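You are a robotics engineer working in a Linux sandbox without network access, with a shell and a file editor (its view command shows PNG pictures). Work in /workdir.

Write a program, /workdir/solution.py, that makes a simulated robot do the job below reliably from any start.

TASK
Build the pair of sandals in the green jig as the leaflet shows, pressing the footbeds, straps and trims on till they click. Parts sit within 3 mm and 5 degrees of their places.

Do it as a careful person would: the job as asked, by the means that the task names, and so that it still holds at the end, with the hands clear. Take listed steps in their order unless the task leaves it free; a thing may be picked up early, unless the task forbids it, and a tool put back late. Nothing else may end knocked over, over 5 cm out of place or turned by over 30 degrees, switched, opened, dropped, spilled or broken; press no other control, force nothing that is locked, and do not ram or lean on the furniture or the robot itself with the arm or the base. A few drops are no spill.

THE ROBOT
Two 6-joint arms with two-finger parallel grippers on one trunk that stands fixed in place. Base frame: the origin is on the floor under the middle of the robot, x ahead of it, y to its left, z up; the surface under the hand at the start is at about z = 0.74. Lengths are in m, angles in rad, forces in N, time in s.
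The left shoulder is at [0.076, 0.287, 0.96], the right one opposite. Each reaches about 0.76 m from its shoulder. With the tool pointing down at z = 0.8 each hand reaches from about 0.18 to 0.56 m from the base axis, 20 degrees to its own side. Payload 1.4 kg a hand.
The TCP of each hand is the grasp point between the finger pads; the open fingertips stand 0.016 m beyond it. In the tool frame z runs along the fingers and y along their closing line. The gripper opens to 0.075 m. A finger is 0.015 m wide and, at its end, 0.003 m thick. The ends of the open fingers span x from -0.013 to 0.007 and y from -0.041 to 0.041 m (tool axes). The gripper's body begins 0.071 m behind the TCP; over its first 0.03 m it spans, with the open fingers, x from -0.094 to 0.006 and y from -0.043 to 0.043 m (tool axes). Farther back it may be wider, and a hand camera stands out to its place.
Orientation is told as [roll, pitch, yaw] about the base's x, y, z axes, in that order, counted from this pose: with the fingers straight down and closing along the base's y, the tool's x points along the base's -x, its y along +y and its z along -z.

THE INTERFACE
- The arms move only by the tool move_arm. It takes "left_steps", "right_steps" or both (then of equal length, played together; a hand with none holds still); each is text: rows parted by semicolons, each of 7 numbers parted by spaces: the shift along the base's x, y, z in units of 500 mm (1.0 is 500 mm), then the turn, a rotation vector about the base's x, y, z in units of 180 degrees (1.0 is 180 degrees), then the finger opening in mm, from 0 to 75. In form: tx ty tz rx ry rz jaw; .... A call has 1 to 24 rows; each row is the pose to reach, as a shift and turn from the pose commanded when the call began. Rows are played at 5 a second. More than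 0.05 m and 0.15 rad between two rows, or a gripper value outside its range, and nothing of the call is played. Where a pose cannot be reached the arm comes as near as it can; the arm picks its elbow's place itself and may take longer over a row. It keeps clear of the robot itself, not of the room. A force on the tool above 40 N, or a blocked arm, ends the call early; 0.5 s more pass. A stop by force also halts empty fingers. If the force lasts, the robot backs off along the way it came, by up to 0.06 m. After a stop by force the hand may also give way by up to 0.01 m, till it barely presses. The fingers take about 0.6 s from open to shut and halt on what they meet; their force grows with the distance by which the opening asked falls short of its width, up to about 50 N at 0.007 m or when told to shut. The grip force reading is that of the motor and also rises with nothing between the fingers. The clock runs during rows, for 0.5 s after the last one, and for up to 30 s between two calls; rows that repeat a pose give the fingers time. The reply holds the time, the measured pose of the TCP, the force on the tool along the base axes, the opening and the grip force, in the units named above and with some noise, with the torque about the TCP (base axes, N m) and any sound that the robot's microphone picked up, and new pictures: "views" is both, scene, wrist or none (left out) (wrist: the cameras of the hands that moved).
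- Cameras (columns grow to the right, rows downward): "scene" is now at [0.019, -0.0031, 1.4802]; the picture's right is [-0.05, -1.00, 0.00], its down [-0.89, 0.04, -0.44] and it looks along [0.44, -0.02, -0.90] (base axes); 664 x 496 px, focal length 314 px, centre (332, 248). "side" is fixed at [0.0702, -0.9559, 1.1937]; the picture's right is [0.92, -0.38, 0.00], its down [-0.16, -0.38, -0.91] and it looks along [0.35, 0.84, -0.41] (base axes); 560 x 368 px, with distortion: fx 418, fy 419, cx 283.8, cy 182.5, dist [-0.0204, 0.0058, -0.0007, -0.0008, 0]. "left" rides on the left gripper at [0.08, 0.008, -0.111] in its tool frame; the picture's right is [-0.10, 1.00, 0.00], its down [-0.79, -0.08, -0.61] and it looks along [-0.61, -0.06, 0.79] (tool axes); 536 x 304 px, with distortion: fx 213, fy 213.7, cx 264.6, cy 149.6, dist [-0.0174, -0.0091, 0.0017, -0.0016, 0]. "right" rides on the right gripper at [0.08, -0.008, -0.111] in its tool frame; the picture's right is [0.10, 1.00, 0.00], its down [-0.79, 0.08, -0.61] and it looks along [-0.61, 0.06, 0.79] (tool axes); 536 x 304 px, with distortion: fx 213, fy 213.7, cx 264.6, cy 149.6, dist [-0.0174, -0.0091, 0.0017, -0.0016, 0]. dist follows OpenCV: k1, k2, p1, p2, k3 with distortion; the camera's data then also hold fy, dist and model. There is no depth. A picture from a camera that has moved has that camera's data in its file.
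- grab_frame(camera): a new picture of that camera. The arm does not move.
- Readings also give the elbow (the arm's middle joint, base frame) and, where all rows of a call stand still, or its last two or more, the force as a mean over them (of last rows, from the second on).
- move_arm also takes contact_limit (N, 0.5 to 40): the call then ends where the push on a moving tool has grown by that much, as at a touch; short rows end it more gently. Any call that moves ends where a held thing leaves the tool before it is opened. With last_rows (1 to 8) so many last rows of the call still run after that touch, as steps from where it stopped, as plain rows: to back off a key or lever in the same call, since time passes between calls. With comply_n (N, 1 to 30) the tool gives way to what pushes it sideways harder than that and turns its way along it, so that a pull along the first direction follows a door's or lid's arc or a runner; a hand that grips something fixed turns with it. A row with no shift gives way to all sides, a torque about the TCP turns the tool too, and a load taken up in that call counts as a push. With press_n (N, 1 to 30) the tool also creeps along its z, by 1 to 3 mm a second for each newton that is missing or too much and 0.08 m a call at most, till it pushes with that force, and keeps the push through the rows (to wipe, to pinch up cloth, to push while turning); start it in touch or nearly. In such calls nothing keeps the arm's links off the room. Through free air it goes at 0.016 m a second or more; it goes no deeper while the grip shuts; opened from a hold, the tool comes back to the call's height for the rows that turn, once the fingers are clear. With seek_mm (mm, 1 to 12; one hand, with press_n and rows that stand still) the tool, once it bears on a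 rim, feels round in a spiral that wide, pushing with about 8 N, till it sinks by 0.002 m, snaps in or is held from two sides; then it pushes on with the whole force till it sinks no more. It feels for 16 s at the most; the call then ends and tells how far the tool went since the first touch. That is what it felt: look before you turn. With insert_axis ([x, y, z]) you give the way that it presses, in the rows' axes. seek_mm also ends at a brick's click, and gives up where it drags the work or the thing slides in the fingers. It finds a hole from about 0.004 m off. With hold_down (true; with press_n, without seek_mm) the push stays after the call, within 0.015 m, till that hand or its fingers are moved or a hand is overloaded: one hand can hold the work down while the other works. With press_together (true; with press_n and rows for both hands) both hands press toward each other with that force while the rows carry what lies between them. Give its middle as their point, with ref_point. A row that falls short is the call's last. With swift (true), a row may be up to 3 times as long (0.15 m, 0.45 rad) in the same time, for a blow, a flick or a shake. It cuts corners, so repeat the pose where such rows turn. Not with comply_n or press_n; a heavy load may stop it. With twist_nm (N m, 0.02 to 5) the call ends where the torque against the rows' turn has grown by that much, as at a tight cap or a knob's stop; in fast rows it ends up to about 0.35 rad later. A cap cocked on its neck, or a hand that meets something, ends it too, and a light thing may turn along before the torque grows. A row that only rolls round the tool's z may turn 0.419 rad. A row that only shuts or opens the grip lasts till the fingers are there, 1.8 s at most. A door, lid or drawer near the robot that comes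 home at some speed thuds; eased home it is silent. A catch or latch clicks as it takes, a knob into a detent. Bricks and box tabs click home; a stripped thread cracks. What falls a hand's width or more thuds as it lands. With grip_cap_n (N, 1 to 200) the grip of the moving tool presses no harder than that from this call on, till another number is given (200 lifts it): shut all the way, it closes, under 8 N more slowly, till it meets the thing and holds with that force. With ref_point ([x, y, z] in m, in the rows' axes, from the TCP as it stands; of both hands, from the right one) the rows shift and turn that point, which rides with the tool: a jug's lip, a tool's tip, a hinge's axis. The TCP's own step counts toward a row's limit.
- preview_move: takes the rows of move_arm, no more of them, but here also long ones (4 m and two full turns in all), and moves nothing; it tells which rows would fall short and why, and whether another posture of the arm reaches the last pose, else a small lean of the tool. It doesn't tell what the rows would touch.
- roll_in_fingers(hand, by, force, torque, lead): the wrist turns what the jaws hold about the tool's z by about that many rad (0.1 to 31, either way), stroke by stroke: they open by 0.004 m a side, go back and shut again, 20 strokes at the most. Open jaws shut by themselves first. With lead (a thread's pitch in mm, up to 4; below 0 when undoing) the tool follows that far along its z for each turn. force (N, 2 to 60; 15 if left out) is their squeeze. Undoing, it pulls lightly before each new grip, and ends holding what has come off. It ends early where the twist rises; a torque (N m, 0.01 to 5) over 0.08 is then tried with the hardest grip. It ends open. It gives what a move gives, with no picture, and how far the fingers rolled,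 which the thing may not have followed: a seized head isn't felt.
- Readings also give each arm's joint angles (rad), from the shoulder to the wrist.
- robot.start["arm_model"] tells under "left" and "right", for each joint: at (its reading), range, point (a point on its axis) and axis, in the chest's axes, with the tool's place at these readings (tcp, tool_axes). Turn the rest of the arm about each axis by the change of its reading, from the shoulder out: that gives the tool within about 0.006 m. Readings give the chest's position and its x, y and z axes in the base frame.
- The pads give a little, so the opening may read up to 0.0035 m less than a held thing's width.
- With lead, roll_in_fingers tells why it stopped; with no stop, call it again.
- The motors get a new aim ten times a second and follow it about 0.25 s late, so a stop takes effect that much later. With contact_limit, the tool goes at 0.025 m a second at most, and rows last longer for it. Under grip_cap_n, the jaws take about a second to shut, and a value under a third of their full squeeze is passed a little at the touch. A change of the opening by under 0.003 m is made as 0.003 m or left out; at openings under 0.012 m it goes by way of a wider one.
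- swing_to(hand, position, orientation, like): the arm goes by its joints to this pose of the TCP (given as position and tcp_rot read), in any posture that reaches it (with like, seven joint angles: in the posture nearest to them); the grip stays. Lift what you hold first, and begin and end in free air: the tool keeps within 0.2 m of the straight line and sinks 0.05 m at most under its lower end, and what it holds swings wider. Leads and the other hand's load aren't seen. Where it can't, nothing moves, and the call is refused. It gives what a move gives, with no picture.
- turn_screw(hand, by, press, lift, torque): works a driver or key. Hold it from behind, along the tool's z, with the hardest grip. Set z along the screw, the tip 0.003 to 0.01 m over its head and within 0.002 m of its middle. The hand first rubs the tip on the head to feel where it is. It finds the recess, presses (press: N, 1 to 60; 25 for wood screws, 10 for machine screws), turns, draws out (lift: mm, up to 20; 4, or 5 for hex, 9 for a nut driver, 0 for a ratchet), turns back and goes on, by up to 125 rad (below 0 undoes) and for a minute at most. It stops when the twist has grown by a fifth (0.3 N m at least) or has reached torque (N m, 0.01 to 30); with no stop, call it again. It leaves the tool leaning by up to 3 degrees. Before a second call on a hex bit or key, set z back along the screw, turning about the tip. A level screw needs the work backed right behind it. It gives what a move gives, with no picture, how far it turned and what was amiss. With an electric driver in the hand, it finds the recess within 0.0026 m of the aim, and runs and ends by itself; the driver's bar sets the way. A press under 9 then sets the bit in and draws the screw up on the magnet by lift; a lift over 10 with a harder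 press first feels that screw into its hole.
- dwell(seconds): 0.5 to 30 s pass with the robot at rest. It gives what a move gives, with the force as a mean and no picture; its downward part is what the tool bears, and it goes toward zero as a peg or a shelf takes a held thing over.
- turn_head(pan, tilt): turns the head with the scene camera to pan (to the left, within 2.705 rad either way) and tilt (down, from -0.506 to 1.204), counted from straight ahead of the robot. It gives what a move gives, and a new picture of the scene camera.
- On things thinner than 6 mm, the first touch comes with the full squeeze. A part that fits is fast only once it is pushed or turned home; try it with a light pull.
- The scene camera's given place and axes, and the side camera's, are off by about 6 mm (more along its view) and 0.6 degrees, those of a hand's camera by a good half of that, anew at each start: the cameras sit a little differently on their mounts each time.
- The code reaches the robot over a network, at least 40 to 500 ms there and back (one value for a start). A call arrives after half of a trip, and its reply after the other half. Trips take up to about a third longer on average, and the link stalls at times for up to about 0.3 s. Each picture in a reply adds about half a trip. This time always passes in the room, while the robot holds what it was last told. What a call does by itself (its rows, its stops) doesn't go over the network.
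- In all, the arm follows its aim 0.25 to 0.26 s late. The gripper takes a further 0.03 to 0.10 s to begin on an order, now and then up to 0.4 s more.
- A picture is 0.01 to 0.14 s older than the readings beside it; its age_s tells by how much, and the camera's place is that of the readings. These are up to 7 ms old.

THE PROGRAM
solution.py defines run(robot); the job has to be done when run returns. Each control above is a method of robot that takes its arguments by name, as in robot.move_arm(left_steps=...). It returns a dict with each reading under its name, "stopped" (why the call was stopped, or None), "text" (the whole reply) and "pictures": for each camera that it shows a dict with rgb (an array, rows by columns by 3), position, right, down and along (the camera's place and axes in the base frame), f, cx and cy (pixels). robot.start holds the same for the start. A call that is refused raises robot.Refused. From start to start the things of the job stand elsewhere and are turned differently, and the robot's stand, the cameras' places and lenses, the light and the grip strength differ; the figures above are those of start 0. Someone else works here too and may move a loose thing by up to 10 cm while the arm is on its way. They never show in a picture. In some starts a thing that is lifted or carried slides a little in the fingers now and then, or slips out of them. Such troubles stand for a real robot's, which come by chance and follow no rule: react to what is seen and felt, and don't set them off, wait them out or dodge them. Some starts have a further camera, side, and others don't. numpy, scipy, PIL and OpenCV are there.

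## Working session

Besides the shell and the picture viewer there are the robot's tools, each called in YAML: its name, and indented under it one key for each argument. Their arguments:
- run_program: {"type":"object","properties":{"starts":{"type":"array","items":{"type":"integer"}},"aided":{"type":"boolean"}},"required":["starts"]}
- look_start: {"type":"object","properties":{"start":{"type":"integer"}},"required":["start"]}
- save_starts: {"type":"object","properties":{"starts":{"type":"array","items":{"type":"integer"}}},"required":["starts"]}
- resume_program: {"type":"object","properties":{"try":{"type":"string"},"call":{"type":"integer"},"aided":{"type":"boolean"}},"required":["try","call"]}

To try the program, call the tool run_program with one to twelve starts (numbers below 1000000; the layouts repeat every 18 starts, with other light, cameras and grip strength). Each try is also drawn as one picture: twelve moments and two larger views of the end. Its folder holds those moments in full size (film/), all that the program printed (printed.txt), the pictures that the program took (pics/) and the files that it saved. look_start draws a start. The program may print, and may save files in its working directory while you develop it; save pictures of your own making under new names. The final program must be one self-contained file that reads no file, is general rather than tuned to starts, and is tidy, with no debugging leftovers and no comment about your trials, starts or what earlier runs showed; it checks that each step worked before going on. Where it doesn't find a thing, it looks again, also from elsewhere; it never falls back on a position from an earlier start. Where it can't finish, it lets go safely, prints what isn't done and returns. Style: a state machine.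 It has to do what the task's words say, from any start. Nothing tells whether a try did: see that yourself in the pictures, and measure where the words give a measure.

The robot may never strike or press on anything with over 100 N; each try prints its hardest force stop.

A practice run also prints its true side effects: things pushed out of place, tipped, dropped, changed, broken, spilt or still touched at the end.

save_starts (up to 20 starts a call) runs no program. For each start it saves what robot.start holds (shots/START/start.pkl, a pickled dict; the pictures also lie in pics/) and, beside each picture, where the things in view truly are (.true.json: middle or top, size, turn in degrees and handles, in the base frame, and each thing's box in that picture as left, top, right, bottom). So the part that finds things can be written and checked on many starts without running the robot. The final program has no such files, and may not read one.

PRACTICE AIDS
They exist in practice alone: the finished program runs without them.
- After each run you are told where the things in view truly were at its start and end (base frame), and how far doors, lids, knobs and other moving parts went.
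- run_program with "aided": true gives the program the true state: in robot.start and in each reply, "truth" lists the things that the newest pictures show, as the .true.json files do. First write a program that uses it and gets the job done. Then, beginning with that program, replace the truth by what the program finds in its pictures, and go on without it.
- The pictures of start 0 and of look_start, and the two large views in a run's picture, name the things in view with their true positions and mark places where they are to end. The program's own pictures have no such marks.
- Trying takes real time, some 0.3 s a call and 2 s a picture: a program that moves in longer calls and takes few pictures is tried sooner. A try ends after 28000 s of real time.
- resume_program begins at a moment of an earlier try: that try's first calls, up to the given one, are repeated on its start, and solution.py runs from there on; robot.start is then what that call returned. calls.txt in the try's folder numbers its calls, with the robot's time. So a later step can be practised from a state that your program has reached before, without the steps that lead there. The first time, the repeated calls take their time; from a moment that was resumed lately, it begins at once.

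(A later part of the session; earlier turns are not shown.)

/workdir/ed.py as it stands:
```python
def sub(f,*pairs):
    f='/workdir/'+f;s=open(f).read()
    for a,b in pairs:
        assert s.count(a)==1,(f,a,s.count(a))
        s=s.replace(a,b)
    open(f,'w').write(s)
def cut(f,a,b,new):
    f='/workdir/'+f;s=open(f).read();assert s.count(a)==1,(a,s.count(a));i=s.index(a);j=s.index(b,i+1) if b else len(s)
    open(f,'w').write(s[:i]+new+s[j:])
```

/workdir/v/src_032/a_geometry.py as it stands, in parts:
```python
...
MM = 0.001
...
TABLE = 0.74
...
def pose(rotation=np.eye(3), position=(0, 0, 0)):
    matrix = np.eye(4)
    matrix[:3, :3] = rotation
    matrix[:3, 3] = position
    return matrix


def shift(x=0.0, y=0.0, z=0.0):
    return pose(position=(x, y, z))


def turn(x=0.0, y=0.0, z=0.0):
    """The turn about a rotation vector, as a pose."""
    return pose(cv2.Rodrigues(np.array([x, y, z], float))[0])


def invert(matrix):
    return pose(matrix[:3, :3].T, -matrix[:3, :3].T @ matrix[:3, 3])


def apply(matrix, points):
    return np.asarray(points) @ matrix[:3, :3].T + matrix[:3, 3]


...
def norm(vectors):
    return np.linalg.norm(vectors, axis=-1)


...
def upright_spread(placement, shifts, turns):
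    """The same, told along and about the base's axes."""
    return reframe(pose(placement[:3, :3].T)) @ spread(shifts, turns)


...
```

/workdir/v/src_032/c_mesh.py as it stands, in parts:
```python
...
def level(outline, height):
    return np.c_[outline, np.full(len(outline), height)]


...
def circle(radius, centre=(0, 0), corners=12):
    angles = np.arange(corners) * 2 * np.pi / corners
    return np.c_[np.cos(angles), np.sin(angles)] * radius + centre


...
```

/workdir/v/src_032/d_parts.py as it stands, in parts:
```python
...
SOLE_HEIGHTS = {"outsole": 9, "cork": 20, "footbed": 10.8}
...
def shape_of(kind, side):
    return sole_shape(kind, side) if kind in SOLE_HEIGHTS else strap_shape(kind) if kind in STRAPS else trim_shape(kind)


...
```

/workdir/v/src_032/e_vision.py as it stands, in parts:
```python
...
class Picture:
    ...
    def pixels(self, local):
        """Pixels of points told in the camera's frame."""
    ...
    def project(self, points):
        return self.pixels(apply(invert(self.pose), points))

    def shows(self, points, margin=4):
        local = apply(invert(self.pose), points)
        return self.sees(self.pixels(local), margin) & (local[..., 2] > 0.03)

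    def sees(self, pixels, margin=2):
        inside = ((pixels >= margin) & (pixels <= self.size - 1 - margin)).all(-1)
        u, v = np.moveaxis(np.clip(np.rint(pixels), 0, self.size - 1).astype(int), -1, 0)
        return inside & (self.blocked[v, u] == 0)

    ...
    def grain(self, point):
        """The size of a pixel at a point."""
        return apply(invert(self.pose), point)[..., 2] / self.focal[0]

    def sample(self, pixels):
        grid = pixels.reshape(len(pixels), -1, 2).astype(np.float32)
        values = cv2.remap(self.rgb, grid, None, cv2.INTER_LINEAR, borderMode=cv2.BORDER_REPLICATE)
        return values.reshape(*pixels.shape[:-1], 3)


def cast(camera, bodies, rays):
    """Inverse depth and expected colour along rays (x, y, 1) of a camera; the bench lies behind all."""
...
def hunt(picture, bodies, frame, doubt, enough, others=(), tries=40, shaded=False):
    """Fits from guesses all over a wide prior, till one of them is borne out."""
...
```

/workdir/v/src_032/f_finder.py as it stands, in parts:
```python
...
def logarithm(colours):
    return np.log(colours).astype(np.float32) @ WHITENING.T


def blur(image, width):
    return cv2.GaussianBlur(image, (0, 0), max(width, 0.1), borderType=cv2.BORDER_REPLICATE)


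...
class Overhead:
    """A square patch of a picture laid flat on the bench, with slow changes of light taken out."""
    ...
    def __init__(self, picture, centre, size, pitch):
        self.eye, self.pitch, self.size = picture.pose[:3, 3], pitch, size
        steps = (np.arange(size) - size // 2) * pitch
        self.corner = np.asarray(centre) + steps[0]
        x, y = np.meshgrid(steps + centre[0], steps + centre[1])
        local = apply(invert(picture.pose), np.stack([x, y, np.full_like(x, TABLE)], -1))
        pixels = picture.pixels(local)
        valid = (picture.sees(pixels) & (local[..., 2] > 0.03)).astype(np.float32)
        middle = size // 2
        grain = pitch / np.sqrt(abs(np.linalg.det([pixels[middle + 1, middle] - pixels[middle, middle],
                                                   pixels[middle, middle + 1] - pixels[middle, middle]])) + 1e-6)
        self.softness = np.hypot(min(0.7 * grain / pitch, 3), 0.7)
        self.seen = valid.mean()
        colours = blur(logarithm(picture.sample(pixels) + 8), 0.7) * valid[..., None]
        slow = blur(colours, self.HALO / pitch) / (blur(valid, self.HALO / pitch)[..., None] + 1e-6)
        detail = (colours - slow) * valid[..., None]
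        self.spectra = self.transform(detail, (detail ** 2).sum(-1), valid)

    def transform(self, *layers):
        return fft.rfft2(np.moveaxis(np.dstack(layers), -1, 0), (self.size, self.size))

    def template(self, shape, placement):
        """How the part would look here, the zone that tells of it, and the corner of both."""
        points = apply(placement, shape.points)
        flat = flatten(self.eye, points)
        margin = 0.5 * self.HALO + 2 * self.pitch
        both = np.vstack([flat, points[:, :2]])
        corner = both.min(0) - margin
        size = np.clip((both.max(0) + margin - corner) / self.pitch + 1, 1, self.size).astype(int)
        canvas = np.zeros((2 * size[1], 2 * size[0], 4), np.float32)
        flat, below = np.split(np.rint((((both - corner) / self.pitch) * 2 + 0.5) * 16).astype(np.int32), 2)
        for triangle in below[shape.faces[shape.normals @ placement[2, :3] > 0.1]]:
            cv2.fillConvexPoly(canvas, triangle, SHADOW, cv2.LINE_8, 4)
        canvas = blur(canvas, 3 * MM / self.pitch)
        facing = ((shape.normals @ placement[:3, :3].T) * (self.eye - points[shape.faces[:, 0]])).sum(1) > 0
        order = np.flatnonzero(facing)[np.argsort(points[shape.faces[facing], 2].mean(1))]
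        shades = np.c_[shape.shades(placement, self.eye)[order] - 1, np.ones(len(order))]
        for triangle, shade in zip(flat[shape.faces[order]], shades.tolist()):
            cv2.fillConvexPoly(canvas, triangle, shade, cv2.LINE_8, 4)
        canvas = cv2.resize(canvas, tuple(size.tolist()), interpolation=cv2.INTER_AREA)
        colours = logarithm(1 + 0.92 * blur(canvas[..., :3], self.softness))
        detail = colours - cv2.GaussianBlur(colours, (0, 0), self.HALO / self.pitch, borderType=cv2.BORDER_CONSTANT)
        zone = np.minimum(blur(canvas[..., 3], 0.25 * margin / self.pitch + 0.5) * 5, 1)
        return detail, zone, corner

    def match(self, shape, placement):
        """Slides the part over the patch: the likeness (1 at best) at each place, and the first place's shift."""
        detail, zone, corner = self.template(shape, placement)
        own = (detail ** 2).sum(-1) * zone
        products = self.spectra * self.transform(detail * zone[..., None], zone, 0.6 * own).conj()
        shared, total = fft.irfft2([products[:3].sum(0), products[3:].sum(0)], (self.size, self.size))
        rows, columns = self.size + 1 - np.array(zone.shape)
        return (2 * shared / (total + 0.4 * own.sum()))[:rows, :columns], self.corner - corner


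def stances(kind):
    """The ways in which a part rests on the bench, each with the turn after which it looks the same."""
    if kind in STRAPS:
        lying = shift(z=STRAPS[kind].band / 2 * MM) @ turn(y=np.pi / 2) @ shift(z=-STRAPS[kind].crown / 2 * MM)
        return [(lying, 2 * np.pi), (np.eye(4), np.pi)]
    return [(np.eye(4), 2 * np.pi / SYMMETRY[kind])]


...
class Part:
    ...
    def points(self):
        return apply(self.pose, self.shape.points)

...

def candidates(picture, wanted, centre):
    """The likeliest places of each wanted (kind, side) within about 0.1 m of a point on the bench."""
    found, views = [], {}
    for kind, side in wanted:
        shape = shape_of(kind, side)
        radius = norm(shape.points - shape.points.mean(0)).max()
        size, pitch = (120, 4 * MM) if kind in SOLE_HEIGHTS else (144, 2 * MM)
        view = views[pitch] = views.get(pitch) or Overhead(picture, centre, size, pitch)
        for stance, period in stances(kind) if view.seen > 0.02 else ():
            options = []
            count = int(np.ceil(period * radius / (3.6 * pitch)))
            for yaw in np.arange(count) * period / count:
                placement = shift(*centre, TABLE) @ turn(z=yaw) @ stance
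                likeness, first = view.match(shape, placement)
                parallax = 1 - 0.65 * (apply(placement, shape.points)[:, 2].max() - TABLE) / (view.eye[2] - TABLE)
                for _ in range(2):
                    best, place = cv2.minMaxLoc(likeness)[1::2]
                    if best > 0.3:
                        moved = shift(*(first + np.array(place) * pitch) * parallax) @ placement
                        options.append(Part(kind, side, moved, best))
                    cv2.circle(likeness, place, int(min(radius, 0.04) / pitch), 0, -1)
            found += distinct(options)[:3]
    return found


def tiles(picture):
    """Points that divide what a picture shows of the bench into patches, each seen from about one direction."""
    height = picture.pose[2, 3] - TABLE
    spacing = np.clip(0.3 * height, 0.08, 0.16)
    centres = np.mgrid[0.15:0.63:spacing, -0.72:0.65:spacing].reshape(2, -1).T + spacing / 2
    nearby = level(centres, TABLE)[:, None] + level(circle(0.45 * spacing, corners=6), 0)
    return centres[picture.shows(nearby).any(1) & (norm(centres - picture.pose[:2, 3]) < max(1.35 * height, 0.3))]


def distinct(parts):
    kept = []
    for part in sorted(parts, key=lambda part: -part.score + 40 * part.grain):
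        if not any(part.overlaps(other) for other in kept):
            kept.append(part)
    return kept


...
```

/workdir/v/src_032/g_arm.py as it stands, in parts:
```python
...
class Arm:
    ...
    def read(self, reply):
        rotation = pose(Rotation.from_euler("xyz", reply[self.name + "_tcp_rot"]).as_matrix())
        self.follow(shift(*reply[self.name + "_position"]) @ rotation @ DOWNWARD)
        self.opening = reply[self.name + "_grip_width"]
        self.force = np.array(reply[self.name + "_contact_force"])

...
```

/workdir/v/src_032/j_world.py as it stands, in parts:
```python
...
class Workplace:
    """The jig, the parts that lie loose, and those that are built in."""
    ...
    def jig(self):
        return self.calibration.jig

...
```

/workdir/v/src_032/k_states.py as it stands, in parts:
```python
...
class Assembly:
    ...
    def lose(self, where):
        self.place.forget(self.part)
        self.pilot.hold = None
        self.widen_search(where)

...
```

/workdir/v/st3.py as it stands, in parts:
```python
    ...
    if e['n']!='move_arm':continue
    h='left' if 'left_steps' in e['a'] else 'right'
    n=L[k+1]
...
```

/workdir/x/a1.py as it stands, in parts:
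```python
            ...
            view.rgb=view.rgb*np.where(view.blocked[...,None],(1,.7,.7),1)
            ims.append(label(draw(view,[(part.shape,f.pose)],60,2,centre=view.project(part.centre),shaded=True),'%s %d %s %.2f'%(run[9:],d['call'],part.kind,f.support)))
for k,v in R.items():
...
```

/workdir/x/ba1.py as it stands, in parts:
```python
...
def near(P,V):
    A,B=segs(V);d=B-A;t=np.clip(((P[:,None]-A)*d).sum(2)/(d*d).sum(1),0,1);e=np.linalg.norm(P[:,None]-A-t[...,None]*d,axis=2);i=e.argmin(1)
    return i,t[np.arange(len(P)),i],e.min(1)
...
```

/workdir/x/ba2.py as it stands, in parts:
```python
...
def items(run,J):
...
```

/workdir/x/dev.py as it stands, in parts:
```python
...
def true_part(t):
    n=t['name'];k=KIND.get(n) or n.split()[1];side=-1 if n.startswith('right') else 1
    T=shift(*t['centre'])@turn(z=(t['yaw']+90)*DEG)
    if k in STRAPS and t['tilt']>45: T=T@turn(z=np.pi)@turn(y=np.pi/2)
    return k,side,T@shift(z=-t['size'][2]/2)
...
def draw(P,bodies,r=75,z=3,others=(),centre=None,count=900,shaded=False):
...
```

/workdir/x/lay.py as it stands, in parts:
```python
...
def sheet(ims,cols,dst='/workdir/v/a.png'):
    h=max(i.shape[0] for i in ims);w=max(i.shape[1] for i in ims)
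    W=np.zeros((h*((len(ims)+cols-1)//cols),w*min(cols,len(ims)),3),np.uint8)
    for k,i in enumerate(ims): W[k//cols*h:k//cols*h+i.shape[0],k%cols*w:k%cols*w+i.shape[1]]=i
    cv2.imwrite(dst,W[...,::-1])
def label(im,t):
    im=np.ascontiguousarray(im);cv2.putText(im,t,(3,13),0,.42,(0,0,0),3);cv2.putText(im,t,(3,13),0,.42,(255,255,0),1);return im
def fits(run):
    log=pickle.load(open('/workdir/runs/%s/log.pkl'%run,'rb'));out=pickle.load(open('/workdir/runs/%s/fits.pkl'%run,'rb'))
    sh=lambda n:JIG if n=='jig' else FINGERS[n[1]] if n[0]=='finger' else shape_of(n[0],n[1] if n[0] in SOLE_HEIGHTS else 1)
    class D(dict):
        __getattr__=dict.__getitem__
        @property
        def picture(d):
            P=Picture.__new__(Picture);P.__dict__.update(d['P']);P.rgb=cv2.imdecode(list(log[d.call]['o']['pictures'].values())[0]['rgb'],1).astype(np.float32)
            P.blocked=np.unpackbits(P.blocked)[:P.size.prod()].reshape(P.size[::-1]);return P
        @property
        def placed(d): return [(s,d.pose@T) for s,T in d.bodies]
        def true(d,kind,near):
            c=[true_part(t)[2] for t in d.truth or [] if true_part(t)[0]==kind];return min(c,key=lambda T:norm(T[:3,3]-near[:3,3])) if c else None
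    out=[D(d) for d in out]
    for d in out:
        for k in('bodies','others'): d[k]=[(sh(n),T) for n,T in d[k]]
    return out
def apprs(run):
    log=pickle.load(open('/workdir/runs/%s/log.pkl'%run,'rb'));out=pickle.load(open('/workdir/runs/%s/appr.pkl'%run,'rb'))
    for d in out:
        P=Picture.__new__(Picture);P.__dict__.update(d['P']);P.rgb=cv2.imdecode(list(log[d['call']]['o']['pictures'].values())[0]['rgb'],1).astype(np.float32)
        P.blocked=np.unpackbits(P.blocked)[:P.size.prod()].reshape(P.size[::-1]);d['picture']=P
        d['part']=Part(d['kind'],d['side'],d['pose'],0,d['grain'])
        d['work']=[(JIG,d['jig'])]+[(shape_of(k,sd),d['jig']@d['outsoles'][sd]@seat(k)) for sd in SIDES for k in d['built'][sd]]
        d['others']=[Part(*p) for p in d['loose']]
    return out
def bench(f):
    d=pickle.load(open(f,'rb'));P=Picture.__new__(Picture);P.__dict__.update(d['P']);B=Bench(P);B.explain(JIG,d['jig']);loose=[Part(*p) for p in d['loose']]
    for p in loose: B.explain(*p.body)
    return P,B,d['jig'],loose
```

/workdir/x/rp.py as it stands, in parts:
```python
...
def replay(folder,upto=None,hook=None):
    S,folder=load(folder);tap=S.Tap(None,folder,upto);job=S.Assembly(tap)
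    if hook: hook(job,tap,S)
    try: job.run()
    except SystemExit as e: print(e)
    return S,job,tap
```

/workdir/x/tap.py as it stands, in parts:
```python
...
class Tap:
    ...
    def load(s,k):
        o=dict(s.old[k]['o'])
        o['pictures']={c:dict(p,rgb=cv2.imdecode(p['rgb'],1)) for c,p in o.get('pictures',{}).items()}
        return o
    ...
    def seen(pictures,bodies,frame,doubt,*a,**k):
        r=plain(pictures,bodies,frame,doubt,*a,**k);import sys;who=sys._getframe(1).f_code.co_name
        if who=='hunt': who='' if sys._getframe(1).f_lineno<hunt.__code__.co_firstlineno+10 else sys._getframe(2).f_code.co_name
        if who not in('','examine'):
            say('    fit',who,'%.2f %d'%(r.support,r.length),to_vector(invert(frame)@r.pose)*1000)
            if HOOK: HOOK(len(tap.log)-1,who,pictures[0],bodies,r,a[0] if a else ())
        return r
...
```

View /workdir/v/a.png

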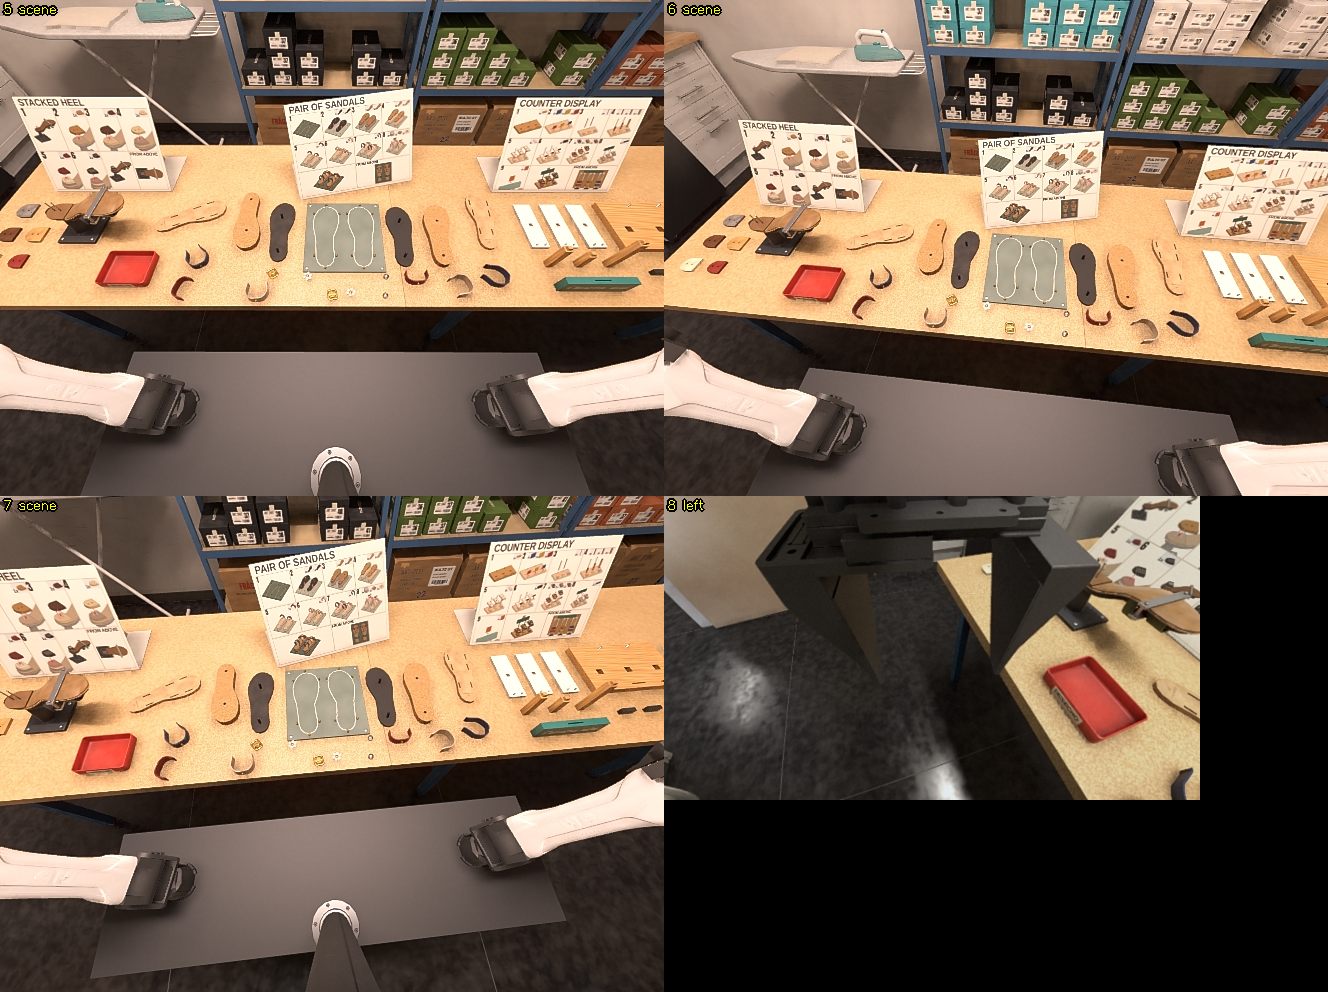

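```bash
cd /workdir/x; cat > pw.py <<'E'
# pw.py cols scale run:call ... : pictures from several runs
from lay import *
z=float(sys.argv[2]);ims=[];logs={}
for a in sys.argv[3:]:
    r,k=a.split(':');k=int(k)
    if r not in logs: logs[r]=pickle.load(open('/workdir/runs/%s/log.pkl'%r.replace('_','_start'),'rb'))
    log=logs[r]
    while not log[k]['o'].get('pictures'): k-=1
    for c,p in log[k]['o']['pictures'].items():
        im=cv2.imdecode(p['rgb'],1)
        im=im[::-1,::-1] if c!='scene' else im[70:374,64:600]
        ims.append(label(cv2.resize(im,None,fx=z,fy=z,interpolation=cv2.INTER_CUBIC),'%s %d %s'%(r,k,c)))
sheet(ims,int(sys.argv[1]))
E
python3 pw.py 3 1 032_111:99 032_111:101 032_111:103 032_124:61 032_124:63 032_124:65 032_116:254 032_116:256 032_116:259 032_122:388 032_122:392 032_118:509
```

```text
(no output)
```

View /workdir/v/a.png

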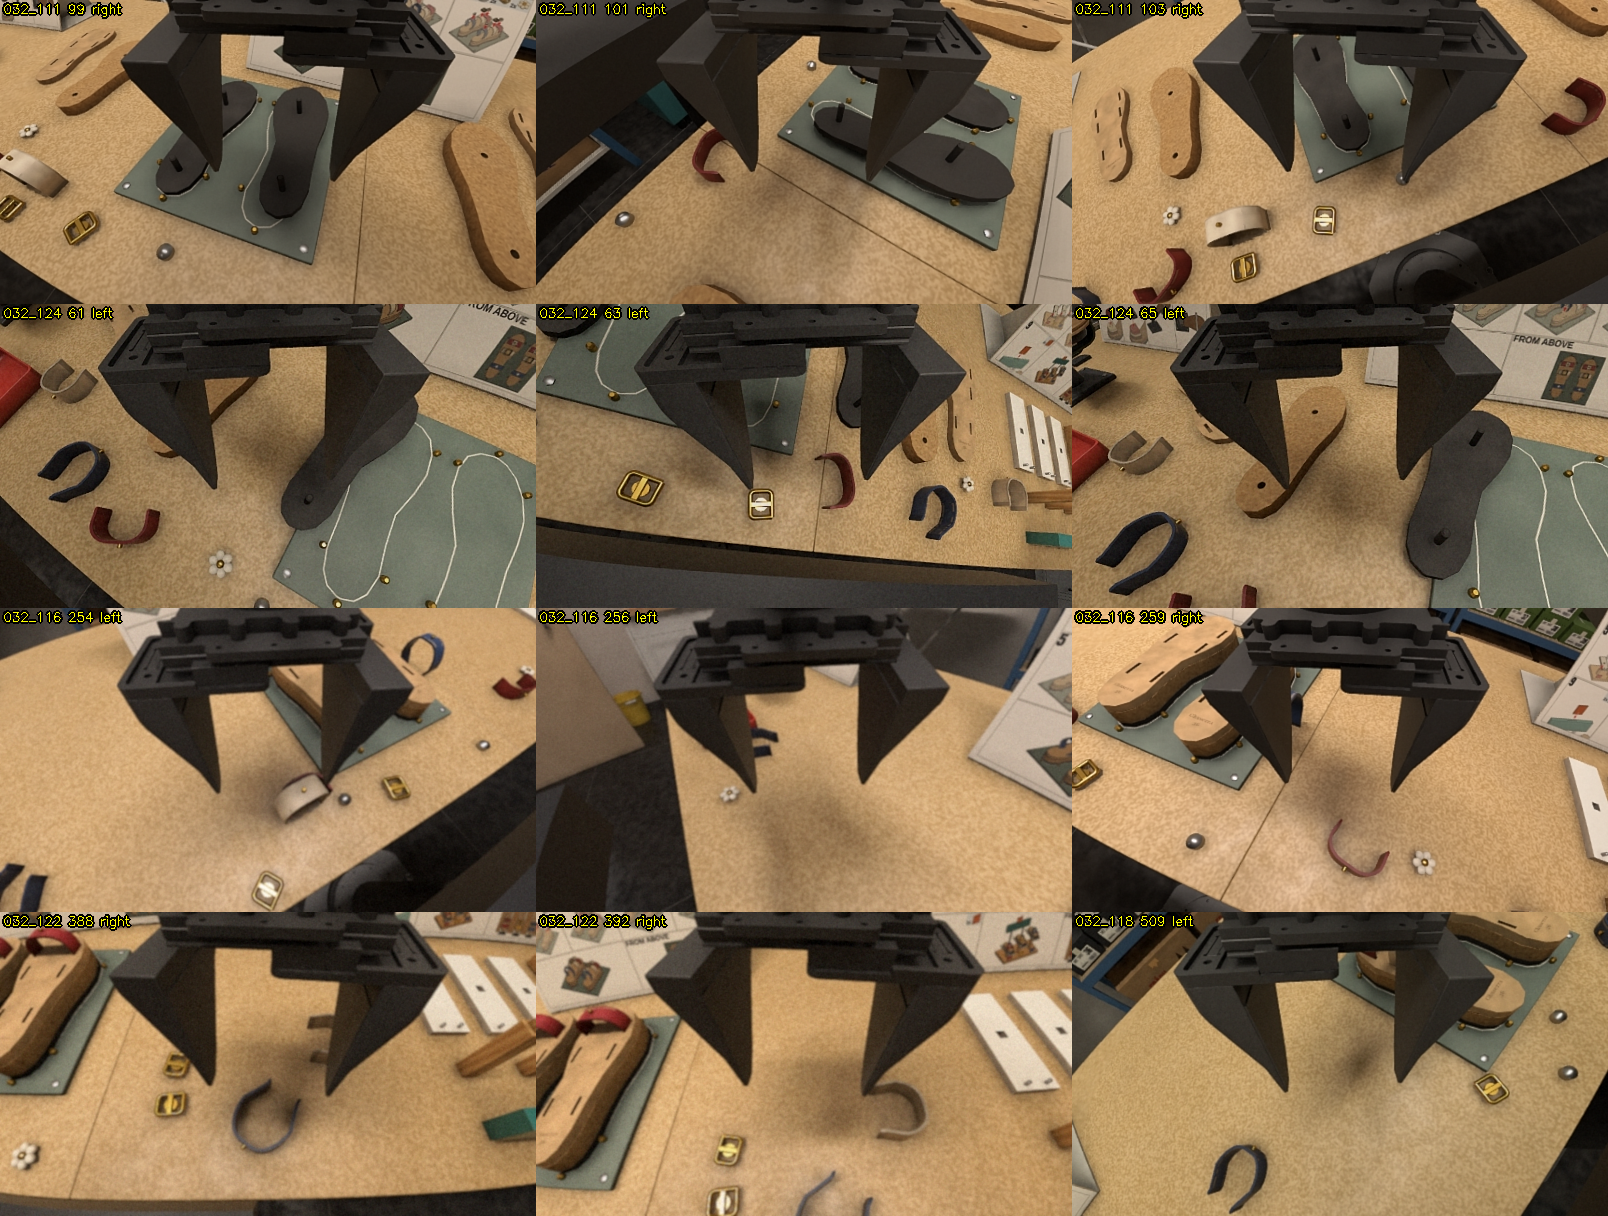

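```bash
cd /workdir/x; cat > s1.py <<'E'
# s1.py run... : where dropped parts landed
from lay import *
for run in sys.argv[1:]:
    log=pickle.load(open('/workdir/runs/%s/log.pkl'%run,'rb'))
    for k,e in enumerate(log):
        if 'left the tool' in str(e['o'].get('stopped')):
            h='left' if 'left_steps' in e['a'] else 'right';p=np.array(e['o'][h+'_position']);p0=np.array([l for l in log[:k] if h+'_position' in l['o']][-1]['o'][h+'_position'])
            print(run,k,h,'from',p0*1000,'stop',p*1000,'rows',e['a'][h+'_steps'].count(';')+1,e['o']['stopped'][:20],'thud' in e['o']['text'],'thud' in log[k+1]['o']['text'])
            before=[t for l in log[:k] for t in l['o'].get('truth') or []];seen=[]
            for l in log[k:k+14]:
                for t in l['o'].get('truth') or []:
                    if not any(norm(np.subtract(t['centre'],u['centre']))<.003 and t['name']==u['name'] for u in before+seen): seen.append(t);print('    ',t['name'],np.array(t['centre'])*1000,t['yaw'],t['tilt'],'off',(np.array(t['centre'])-p)[:2]*1000)
E
python3 s1.py 032_start{111,115,116,117,122,123,124,118} 031_start4 030_start12 026_start3; python3 - <<'E'
import pickle
log=pickle.load(open('/workdir/runs/032_start111/log.pkl','rb'));print(log[93]['o']['text']);print(log[99]['o']['truth'][0])
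E
cat ../src/c_mesh.py
```

```text
032_start111 93 right from [ 509.2 -186.   805.6] stop [504.8 -45.3 833.6] rows 6 stopped in row 6 (ri False False
     right outsole [463. -44. 771.] -85.0 9 off [-41.8   1.3]
032_start115 111 left from [475.6 215.3 757. ] stop [476.6 216.2 800.8] rows 6 stopped in row 6 (le False False
     right cork platform [540. 217. 750.] -91.0 0 off [63.4  0.8]
032_start116 248 left from [281.1 356.1 818.3] stop [340.8 245.9 819.4] rows 23 stopped in row 10 (l False False
     toe strap [330. 189. 761.] 89.0 123 off [-10.8 -56.9]
     toe strap [313. 186. 752.] 93.0 90 off [-27.8 -59.9]
032_start117 188 right from [ 433.1 -523.5  758.9] stop [ 435.  -522.4  806.4] rows 6 stopped in row 6 (ri False False
     right footbed [ 458. -514.  745.] -91.0 0 off [23.   8.4]
032_start122 382 right from [ 332.7 -573.   820.2] stop [ 336.  -576.   882.8] rows 15 stopped in row 3 (ri False False
     instep strap [ 338. -526.  753.] -2.0 90 off [ 2. 50.]
032_start123 132 right from [ 495.7 -322.8  805.7] stop [ 519.7 -152.1  821.7] rows 14 stopped in row 7 (ri False False
     left cork platform [ 529. -236.  750.] -107.0 0 off [  9.3 -83.9]
032_start124 55 left from [521.9 186.  807.3] stop [454.4  39.1 817.9] rows 6 stopped in row 6 (le False False
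     left outsole [434.  82. 770.] -102.0 3 off [-20.4  42.9]
032_start118 181 left from [434.3 572.4 812.2] stop [463.5 323.7 834.4] rows 17 stopped in row 9 (le False False
     left footbed [502. 433. 745.] -34.0 0 off [ 38.5 109.3]
032_start118 499 left from [276.2 551.1 823.2] stop [405.2 448.8 934.8] rows 14 stopped in row 9 (le True False
     ankle strap [424. 487. 751.] -167.0 90 off [18.8 38.2]
031_start4 347 right from [372.5 237.7 834.4] stop [391.8 175.2 848.3] rows 15 stopped in row 5 (ri False False
     toe strap [355. 259. 752.] 151.0 90 off [-36.8  83.8]
030_start12 418 right from [ 211.4 -447.8  817.6] stop [ 210.2 -452.   845.6] rows 24 stopped in row 4 (ri False False
     instep strap [ 168. -476.  754.] 68.0 91 off [-42.2 -24. ]
026_start3 57 left from [424.1 194.1 755.8] stop [426.8 192.6 807.3] rows 6 stopped in row 6 (le False False
     left outsole [440. 197. 757.] -80.0 0 off [13.2  4.4]
     left outsole [437. 198. 802.] -81.0 1 off [10.2  5.4]
     left outsole [434. 239. 830.] -81.0 2 off [ 7.2 46.4]
     left outsole [438. 199. 806.] -80.0 1 off [11.2  6.4]
clock: 239.8
left_position: [0.1203, 0.5967, 1.0026]
left_tcp_rot: [0.031, 0.004, 1.271]
left_contact_force: [0.2, 0.2, 0.3]
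left_moment: [-0.01, 0.03, 0.01]
left_grip_width: 0.0212
left_finger_force: 0.0
left_joint angles: [-1.342, 0.295, 0.0, 1.398, 1.452, 1.602, -0.072]
left_elbow: [0.0821, 0.394, 1.2131]
right_position: [0.5048, -0.0453, 0.8336]
right_tcp_rot: [-0.071, 0.181, -1.462]
right_contact_force: [-0.2, 0.8, 0.4]
right_moment: [-0.01, 0.01, -0.01]
right_grip_width: 0.0
right_finger_force: 43.9
right_joint angles: [0.375, 1.058, 0.0, 0.859, 1.246, 1.377, 1.829]
right_elbow: [0.2929, -0.208, 1.0891]
right joints allow a turn about the tool's z of: [0.175, -0.524]
chest position: [0.0001, 0.0001, 0.9601]
chest axes: [[1.0, 0.0, 0.0], [0.0, 1.0, 0.0], [0.0, 0.0, 1.0]]
head pan, tilt: [0.002, 0.998]
stopped in row 6 (right hand): the held thing left the tool; the commanded pose is now the measured one
{'name': 'left outsole', 'centre': [0.45, 0.078, 0.765], 'size': [0.086, 0.235, 0.035], 'yaw': -90.0, 'tilt': 0, 'foot_top_z': [0.748, 0.783]}


# ---------------------------------------------------------------- surfaces

class Shape:
    """A triangle mesh with a colour for each face, made of lofts and flat marks."""

    def __init__(self, pieces, metal=None):
        points, faces, colours = [], [], []
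        for vertices, triangles, material in pieces:
            faces.append(np.array(triangles) + sum(map(len, points)))
            points.append(vertices)
            colours += [material] * len(triangles)
        self.points, self.faces = np.vstack(points), np.vstack(faces)
        self.colours = np.array([COLOURS[material] for material in colours])
        self.metal, self.shiny = metal, np.array(colours) == str(metal)
        corners = self.points[self.faces]
        normals = np.cross(corners[:, 1] - corners[:, 0], corners[:, 2] - corners[:, 0])
        self.normals = normals / np.maximum(norm(normals), 1e-15)[:, None]
        owners = {}
        for index, face in enumerate(self.faces.tolist()):
            for pair in zip(face, face[1:] + face[:1]):
                owners.setdefault(tuple(sorted(pair)), []).append(index)
        self.edges = np.array(list(owners))
        self.edge_faces = np.array([(found[0], found[-1]) for found in owners.values()])
        first, second = self.edge_faces.T
        self.sharp = (first == second) | ((self.normals[first] * self.normals[second]).sum(1) < 0.6)

    def shades(self, placement, eye):
        """Each face's colour, lit from above, as a share of the bench's colour; a metal mirrors the room."""
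        normals, sight = self.normals @ placement[:3, :3].T, placement[:3, 3] - eye
        rise, top, wall = normals[:, 2:], self.colours[:, 0], self.colours[:, 1]
        shades = np.where(rise > 0, wall + (top - wall) * rise, wall * (1 + 0.3 * rise))
        if self.metal:
            mirrored = (sight[2] - 2 * (normals @ sight) * normals[:, 2])[self.shiny] / norm(sight)
            shades[self.shiny] = np.transpose([np.interp(mirrored, MIRROR_RISES, row) for row in zip(*MIRRORS[self.metal])])
        return shades


def fan(ring):
    """Triangles that fill a simple polygon in the xy plane, by clipping its ears."""
    def area(a, b, c):
        return (b[0] - a[0]) * (c[1] - a[1]) - (b[1] - a[1]) * (c[0] - a[0])

    left = list(range(len(ring)))
    sense = np.sign(sum(area(ring[0], a, b) for a, b in zip(ring[1:], ring[2:])))
    triangles = []
    while len(left) > 3:
        for k in range(len(left)):
            ear = [left[k - 1], left[k], left[(k + 1) % len(left)]]
            a, b, c = ring[ear]
            if sense * area(a, b, c) > 0 and not any(
                    min(sense * area(*side, ring[i]) for side in ((a, b), (b, c), (c, a))) > 0
                    for i in left if i not in ear):
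                break
        triangles.append(ear)
        left.remove(ear[1])
    return np.array(triangles + [left])


def loft(rings, material, capped=True):
    """A solid through rings of equally many points, given in mm."""
    rings = np.array(rings, float) * MM
    count, size = rings.shape[:2]
    cap = fan(rings[0]) if size > 4 else np.array([[0, 1, 2], [0, 2, 3]])
    triangles = [*cap[:, ::-1], *(cap + (count - 1) * size)] if capped else []
    for ring, k in itertools.product(range(count - 1), range(size)):
        a, b = ring * size + k, ring * size + (k + 1) % size
        triangles += [(a, b, b + size), (a, b + size, a + size)]
    points, triangles = rings.reshape(-1, 3), np.array(triangles)
    inside_out = np.linalg.det(points[triangles]).sum() < 0
    return points, triangles[:, ::-1] if inside_out else triangles, material


def level(outline, height):
    return np.c_[outline, np.full(len(outline), height)]


def prism(outline, bottom, top, material):
    return loft([level(outline, bottom), level(outline, top)], material)


def mark(outline, height, material):
    """A flat patch that faces up, just over a surface."""
    points = level(outline, height + 0.05) * MM
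    triangles = fan(points)
    a, b, c = points[triangles[0]]
    return points, triangles if np.cross(b - a, c - a)[2] > 0 else triangles[:, ::-1], material


def circle(radius, centre=(0, 0), corners=12):
    angles = np.arange(corners) * 2 * np.pi / corners
    return np.c_[np.cos(angles), np.sin(angles)] * radius + centre


def rectangle(x0, x1, y0, y1):
    return np.array([(x0, y0), (x1, y0), (x1, y1), (x0, y1)], float)


def turned_solid(profile, centre, material, corners=12):
    """A solid of revolution from (radius, height) pairs."""
    return loft([level(circle(r, centre, corners), z) for r, z in profile], material)


def border(line, width, closed=False):
    """The line moved to its right by `width`, with mitred corners."""
    ends = (line[-1], line[0]) if closed else (2 * line[0] - line[1], 2 * line[-1] - line[-2])
    steps = np.diff(np.vstack([ends[0], line, ends[1]]), axis=0)
    normals = steps[:, ::-1] * (1, -1) / norm(steps)[:, None]
    mitres = (normals[1:] + normals[:-1]) / (1 + (normals[1:] * normals[:-1]).sum(1))[:, None]
    return line + mitres * np.reshape(width, (-1, 1))
```

```bash
cd /workdir/x; cat > dump3.py <<'E'
# dump3.py run upto : replays, stores every picture given to observe in runs/RUN/seen.pkl (same form as appr.pkl)
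import sys,pickle,os,numpy as np,cv2
from rp import *
run=sys.argv[1];out=[]
def hook(job,tap,S):
    observe=S.Workplace.observe;lose=job.lose;state=dict(lost=None)
    def spy(place,P,*a):
        out.append(dict(kind='toe',side=1,pose=np.eye(4),grain=0,loose=[(p.kind,p.side,p.pose.copy()) for p in place.loose],built={k:list(v) for k,v in place.built.items()},jig=place.jig.copy(),outsoles=dict(place.outsoles),
          call=len(tap.log)-1,P={k:(None if k=='rgb' else np.packbits(v) if k=='blocked' else v) for k,v in P.__dict__.items()},truth=tap.log[-1]['o'].get('truth'),lost=state['lost']))
        return observe(place,P,*a)
    S.Workplace.observe=spy
    def lose2(where,*a): state['lost']=(job.part.identity,where.copy());return lose(where,*a)
    job.lose=lose2
replay(run,int(sys.argv[2]),hook)
pickle.dump(out,open('/workdir/runs/%s/seen.pkl'%run,'wb'))
E
sed -i "s#def apprs(run):#def apprs(run,f='appr'):#; s#'/workdir/runs/%s/appr.pkl'%run#'/workdir/runs/%s/%s.pkl'%(run,f)#" lay.py
export OMP_NUM_THREADS=1; (echo 032_start111 160; echo 032_start124 95; echo 032_start116 380 ) | xargs -P2 -L1 timeout 500 python3 dump3.py | grep -v Setback
cd ..; cat > e2.py <<'E'
from ed import *
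sub('src/f_finder.py',
('''        colours = blur(logarithm(picture.sample(pixels) + 8), 0.7) * valid[..., None]
        slow = blur(colours, self.HALO / pitch) / (blur(valid, self.HALO / pitch)[..., None] + 1e-6)
        detail = (colours - slow) * valid[..., None]
        self.spectra = self.transform(detail, (detail ** 2).sum(-1), valid)
''','''        detail = self.seen_detail(blur(logarithm(picture.sample(pixels) + 8), 0.7), valid[..., None])
        self.spectra = self.transform(detail, (detail ** 2).sum(-1), valid)

    def seen_detail(self, colours, valid):
        slow = blur(colours * valid, self.HALO / self.pitch) / (blur(valid, self.HALO / self.pitch)[..., None] + 1e-6)
        return (colours - slow) * valid

    def due_detail(self, colours, cover):
        return colours - cv2.GaussianBlur(colours, (0, 0), self.HALO / self.pitch, borderType=cv2.BORDER_CONSTANT)
'''),
('''        colours = logarithm(1 + 0.92 * blur(canvas[..., :3], self.softness))
        detail = colours - cv2.GaussianBlur(colours, (0, 0), self.HALO / self.pitch, borderType=cv2.BORDER_CONSTANT)
''','''        detail = self.due_detail(logarithm(1 + 0.92 * blur(canvas[..., :3], self.softness)), canvas[..., 3])
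'''),
('''fft.irfft2([products[:3].sum(0), products[3:].sum(0)], (self.size, self.size))''','''fft.irfft2([products[:-2].sum(0), products[-2:].sum(0)], (self.size, self.size))'''),
('''def stances(kind):''','''class Outlines(Overhead):
    """The same patch with only the run of its edges, which is the same whatever a part lies on."""

    def seen_detail(self, colours, valid):
        runs = ((np.gradient(colours, axis=0) + 1j * np.gradient(colours, axis=1)) ** 2).sum(-1)
        runs *= cv2.erode(valid, np.ones((3, 3))) / (abs(runs) + 0.003)
        return blur(np.dstack([runs.real, runs.imag]), 0.7)

    def due_detail(self, colours, cover):
        return self.seen_detail(np.dstack([colours, 0.3 * blur(cover, self.softness)]), np.ones_like(cover))


def stances(kind):'''))
cut('src/f_finder.py','def candidates(picture','def tiles(','''def patch_for(kind):
    """The size and the pitch of the patches in which such a part is looked for."""
    return (120, 4 * MM) if kind in SOLE_HEIGHTS else (144, 2 * MM)


def matches(view, identity, stance, period):
    """The two places of a patch at which a part looks best, for each of its turns."""
    shape = shape_of(*identity)
    radius = norm(shape.points - shape.points.mean(0)).max()
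    count = int(np.ceil(period * radius / (3.6 * view.pitch)))
    for yaw in np.arange(count if view.seen > 0.02 else 0) * period / count:
        placement = shift(*view.centre, TABLE) @ turn(z=yaw) @ stance
        likeness, first = view.match(shape, placement)
        parallax = 1 - 0.65 * (apply(placement, shape.points)[:, 2].max() - TABLE) / (view.eye[2] - TABLE)
        for _ in range(2):
            best, place = cv2.minMaxLoc(likeness)[1::2]
            if best > 0.3:
                yield Part(*identity, shift(*(first + np.array(place) * view.pitch) * parallax) @ placement, best)
            cv2.circle(likeness, place, int(min(radius, 0.04) / view.pitch), 0, -1)


def candidates(picture, wanted, centre):
    """The likeliest places of each wanted (kind, side) within about 0.1 m of a point on the bench."""
    views = {patch: Overhead(picture, centre, *patch) for patch in {patch_for(kind) for kind, _ in wanted}}
    return [part for kind, side in wanted for way in stances(kind)
            for part in distinct(matches(views[patch_for(kind)], (kind, side), *way))[:3]]


''')
sub('src/f_finder.py',("self.eye, self.pitch, self.size = picture.pose[:3, 3], pitch, size","self.eye, self.centre, self.pitch, self.size = picture.pose[:3, 3], centre, pitch, size"))
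open('/workdir/src/f_finder.py','a').write('''

def evidence(picture, part, others):
    """How much of the change of colour that a part would make among these others is there in the picture."""
    local = apply(invert(picture.pose), part.points)
    flat = local[:, :2] / np.maximum(local[:, 2:], 0.03)
    rays = level(np.random.default_rng(0).uniform(flat.min(0) - 0.02, flat.max(0) + 0.02, (2500, 2)), 1)
    rays = rays[picture.sees(picture.pixels(rays))]
    if len(rays) < 100:
        return 0.0
    without, including = (logarithm(cast(picture.pose, bodies, rays)[1]) for bodies in (others, [part.body, *others]))
    seen = logarithm(picture.sample(picture.pixels(rays)[:, None])[:, 0] + 8)
    due, found = (change - change.mean(0) for change in (including - without, seen - without))
    return (due * found).sum() / ((due ** 2).sum() + 0.001 * len(rays))


def examine_stray(picture, part, others, tries=3):
    """Fits a part that may lie tilted on others; a score above 0 is a pass."""
    middle = shift(*part.shape.points.mean(0))
    doubt = upright_spread(part.pose, (4, 4, 6), (6, 6, 5))
    found = hunt(picture, [(part.shape, invert(middle))], part.pose @ middle, doubt, 0.7, others, tries)
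    better = Part(*part.identity, found.pose @ invert(middle), grain=picture.grain(part.centre), support=found.support)
    better.score = min(found.support - 0.5, evidence(picture, better, others) - 0.4)
    return better


def stray_guesses(picture, identity, centres, heights):
    """Places at which a part's outline is seen near these points, had it come to lie at one of these heights."""
    found, kept = [], []
    for height, centre in itertools.product(heights, centres):
        lowered = copy.copy(picture)
        lowered.pose = shift(z=-height) @ picture.pose
        view = Outlines(lowered, centre, *patch_for(identity[0]))
        found += [Part(*identity, shift(z=height) @ part.pose, part.score)
                  for way in stances(identity[0]) for part in matches(view, identity, *way)]
    for part in sorted(found, key=lambda part: -part.score):
        if all(norm(picture.project(part.points) - picture.project(other.points)).mean() > 10 for other in kept):
            kept.append(part)
    return kept
''')
E
python3 e2.py; python3 build.py; cd x; cat > s2.py <<'E'
from lay import *
def truth_pose(d,identity,near):
    c=[t for t in d['truth'] or [] if true_part(t)[0]==identity[0] and (identity[0] not in SOLE_HEIGHTS or true_part(t)[1]==identity[1])]
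    c=[t for t in c if norm(np.array(t['centre'][:2])-near[:2])<.15]
    return min(c,key=lambda t:norm(np.array(t['centre'])-near)) if c else None
ims=[]
for run in sys.argv[2:]:
    n=0
    for d in apprs(run,'seen'):
        if not d['lost']: continue
        identity,where=d['lost'];P=d['picture'];t=truth_pose(d,identity,where)
        if not t or not P.shows(np.array(t['centre'])): continue
        n+=1
        if n>int(sys.argv[1]): break
        others=d['work']+[o.body for o in d['others']];t0=time.time()
        c=tiles(P);c=c[norm(c-where[:2])<.12] if identity[0] not in SOLE_HEIGHTS else [where[:2]]
        G=stray_guesses(P,identity,c,np.arange(0,.05,.012));t1=time.time()
        R=[examine_stray(P,g,others) for g in G[:8]];t2=time.time()
        print(run,d['call'],len(c),len(G),'%.1f %.1f s'%(t1-t0,t2-t1),t['centre'],t['tilt'])
        for g,r in zip(G,R):
            e=evidence(P,r,others)
            if r.score>-.12 or norm(g.centre-t['centre'])<.015: print('     guess %.2f'%g.score,(g.centre-t['centre'])*1000,'-> sup %.2f ev %.2f'%(r.support,e),(r.centre-t['centre'])*1000,'shown %.2f'%P.shows(r.points).mean())
        if R:
            r=max(R,key=lambda r:r.score);ims.append(label(draw(P,[r.body],110,1.3,others,centre=P.project(np.array(t['centre']))),'%s %d %.2f'%(run[9:],d['call'],r.score)))
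sheet(ims,6)
E
timeout 400 python3 s2.py 6 032_start111 032_start124 032_start116
```

```text
log ends
log ends
log ends
032_start111 99 1 110 1.9 2.0 s [0.463, -0.044, 0.771] 9
     guess 0.84 [ 9.3  9.9 -1.5] -> sup 0.97 ev 0.87 [ 8.1  7.  -2. ] shown 0.97
     guess 0.58 [-10.5  10.5  34.5] -> sup 0.55 ev 0.77 [-3.2  6.5 31.9] shown 0.67
     guess 0.58 [-11.4  -5.9  34.5] -> sup 0.47 ev 0.74 [-5.6  5.3 36.4] shown 0.67
     guess 0.49 [ -3.2  -4.2 -13.5] -> sup 0.21 ev -0.04 [ -3.7  -1.  -15. ] shown 1.00
032_start111 113 1 52 1.1 1.6 s [0.463, -0.044, 0.771] 9
     guess 0.82 [ 9.5  4.4 -1.5] -> sup 0.93 ev 0.74 [ 9.9  2.4 -4.5] shown 0.89
     guess 0.48 [-18.2 -31.1 -13.5] -> sup 0.38 ev 0.50 [-19.7 -28.5 -10.2] shown 1.00
     guess 0.48 [  7.5 -33.5 -13.5] -> sup 0.43 ev 0.54 [  7.3 -30.5  -9.9] shown 0.99
032_start111 117 1 241 4.4 1.4 s [0.463, -0.044, 0.771] 9
     guess 0.71 [ 8.7  6.3 -1.5] -> sup 0.88 ev 0.97 [ 7.9  6.7 -2.5] shown 0.67
     guess 0.69 [-11.6   6.7  10.5] -> sup 0.46 ev 0.92 [-8.3  5.   4.2] shown 0.57
     guess 0.68 [-11.    4.8  10.5] -> sup 0.41 ev 0.89 [-8.3 11.2 12.5] shown 0.57
     guess 0.67 [ 9.4  4.5 -1.5] -> sup 0.88 ev 0.97 [ 8.1  6.7 -2.6] shown 0.67
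     guess 0.65 [-15.2 110.   -1.5] -> sup 0.63 ev 0.29 [-16.9 119.6   5.2] shown 0.51
032_start111 121 1 74 1.4 1.9 s [0.463, -0.044, 0.771] 9
     guess 0.78 [ 5.8  6.2 -1.5] -> sup 0.75 ev 0.75 [ 8.1  5.8 -1.3] shown 0.87
     guess 0.66 [  5.9 132.2 -13.5] -> sup 0.80 ev 0.28 [  5.2 133.4 -13.9] shown 0.25
     guess 0.58 [ -8.  -45.6  34.5] -> sup 0.43 ev 0.78 [ -6.3 -43.5  32.3] shown 0.63
     guess 0.53 [-3.2 -0.5 10.5] -> sup 0.65 ev 0.78 [ 1.6 -4.6  5.8] shown 0.88
032_start111 127 1 44 0.8 1.6 s [0.463, -0.044, 0.771] 9
     guess 0.92 [ 14.1   6.4 -13.5] -> sup 0.81 ev 0.72 [ 14.6   5.2 -13.7] shown 1.00
     guess 0.57 [-28.6 -20.9  -1.5] -> sup 0.46 ev 0.41 [-31.2  -9.6  -5.3] shown 1.00
032_start124 65 1 165 2.8 2.0 s [0.434, 0.082, 0.77] 3
     guess 0.79 [ 14.5 -25.   -0.5] -> sup 0.97 ev 0.91 [ 15.8 -19.5   0.1] shown 0.89
     guess 0.66 [ 15.  -28.  -12.5] -> sup 0.96 ev 0.92 [ 15.9 -19.5  -0. ] shown 0.89
     guess 0.51 [ 16.7 -18.4 -12.5] -> sup 0.97 ev 0.91 [ 15.8 -19.5   0.1] shown 0.89
032_start116 254 6 151 10.4 1.5 s [0.313, 0.186, 0.752] 90
     guess 0.65 [ 2.7  2.1 12.1] -> sup 0.54 ev 0.19 [-1.4  4.2 12.8] shown 0.92
     guess 0.54 [-4.8  6.7 12.1] -> sup 0.33 ev 0.11 [-5.7  8.4 10.2] shown 0.93
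032_start116 263 5 139 7.8 1.3 s [0.313, 0.186, 0.752] 90
     guess 0.79 [5.8 1.3 0. ] -> sup 0.67 ev 0.76 [ 3.9  1.4 -0.2] shown 1.00
     guess 0.61 [-6.8 -0.7  0. ] -> sup 0.43 ev 0.70 [-9.5 -0.5 -1.5] shown 1.00
     guess 0.60 [ 0.5 -0.9  0. ] -> sup 0.32 ev 0.41 [ 0.6  0.6 -3.4] shown 1.00
032_start116 268 3 187 10.6 1.5 s [0.313, 0.186, 0.752] 90
     guess 0.71 [ -0.8 -11.7   9. ] -> sup 0.69 ev 0.20 [ -4.4 -12.1   5.2] shown 0.70
     guess 0.65 [-0.4  8.7  0. ] -> sup 0.44 ev 0.27 [-1.2  9.7  6.1] shown 0.93
032_start116 325 2 27 1.2 1.0 s [0.313, 0.186, 0.752] 90
032_start116 332 7 107 6.8 1.1 s [0.313, 0.186, 0.752] 90
     guess 0.57 [-9.1  7.3  0. ] -> sup 0.31 ev 0.39 [-11.    8.1  -5.1] shown 0.83
     guess 0.52 [-12.9   1.9   0. ] -> sup 0.49 ev 0.55 [-13.2   2.4  -0.9] shown 0.51
032_start116 349 8 332 26.7 1.4 s [0.313, 0.186, 0.752] 90
```

```bash
cd /workdir; ls -la v/a.png; grep -n "def stray_guesses" -A3 core.py | head
```

```text
-rw-r--r-- 1 agent agent 1431655 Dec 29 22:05 v/a.png
938:def stray_guesses(picture, identity, centres, heights):
939-    """Places at which a part's outline is seen near these points, had it come to lie at one of these heights."""
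940-    found, kept = [], []
941-    for height, centre in itertools.product(heights, centres):
```

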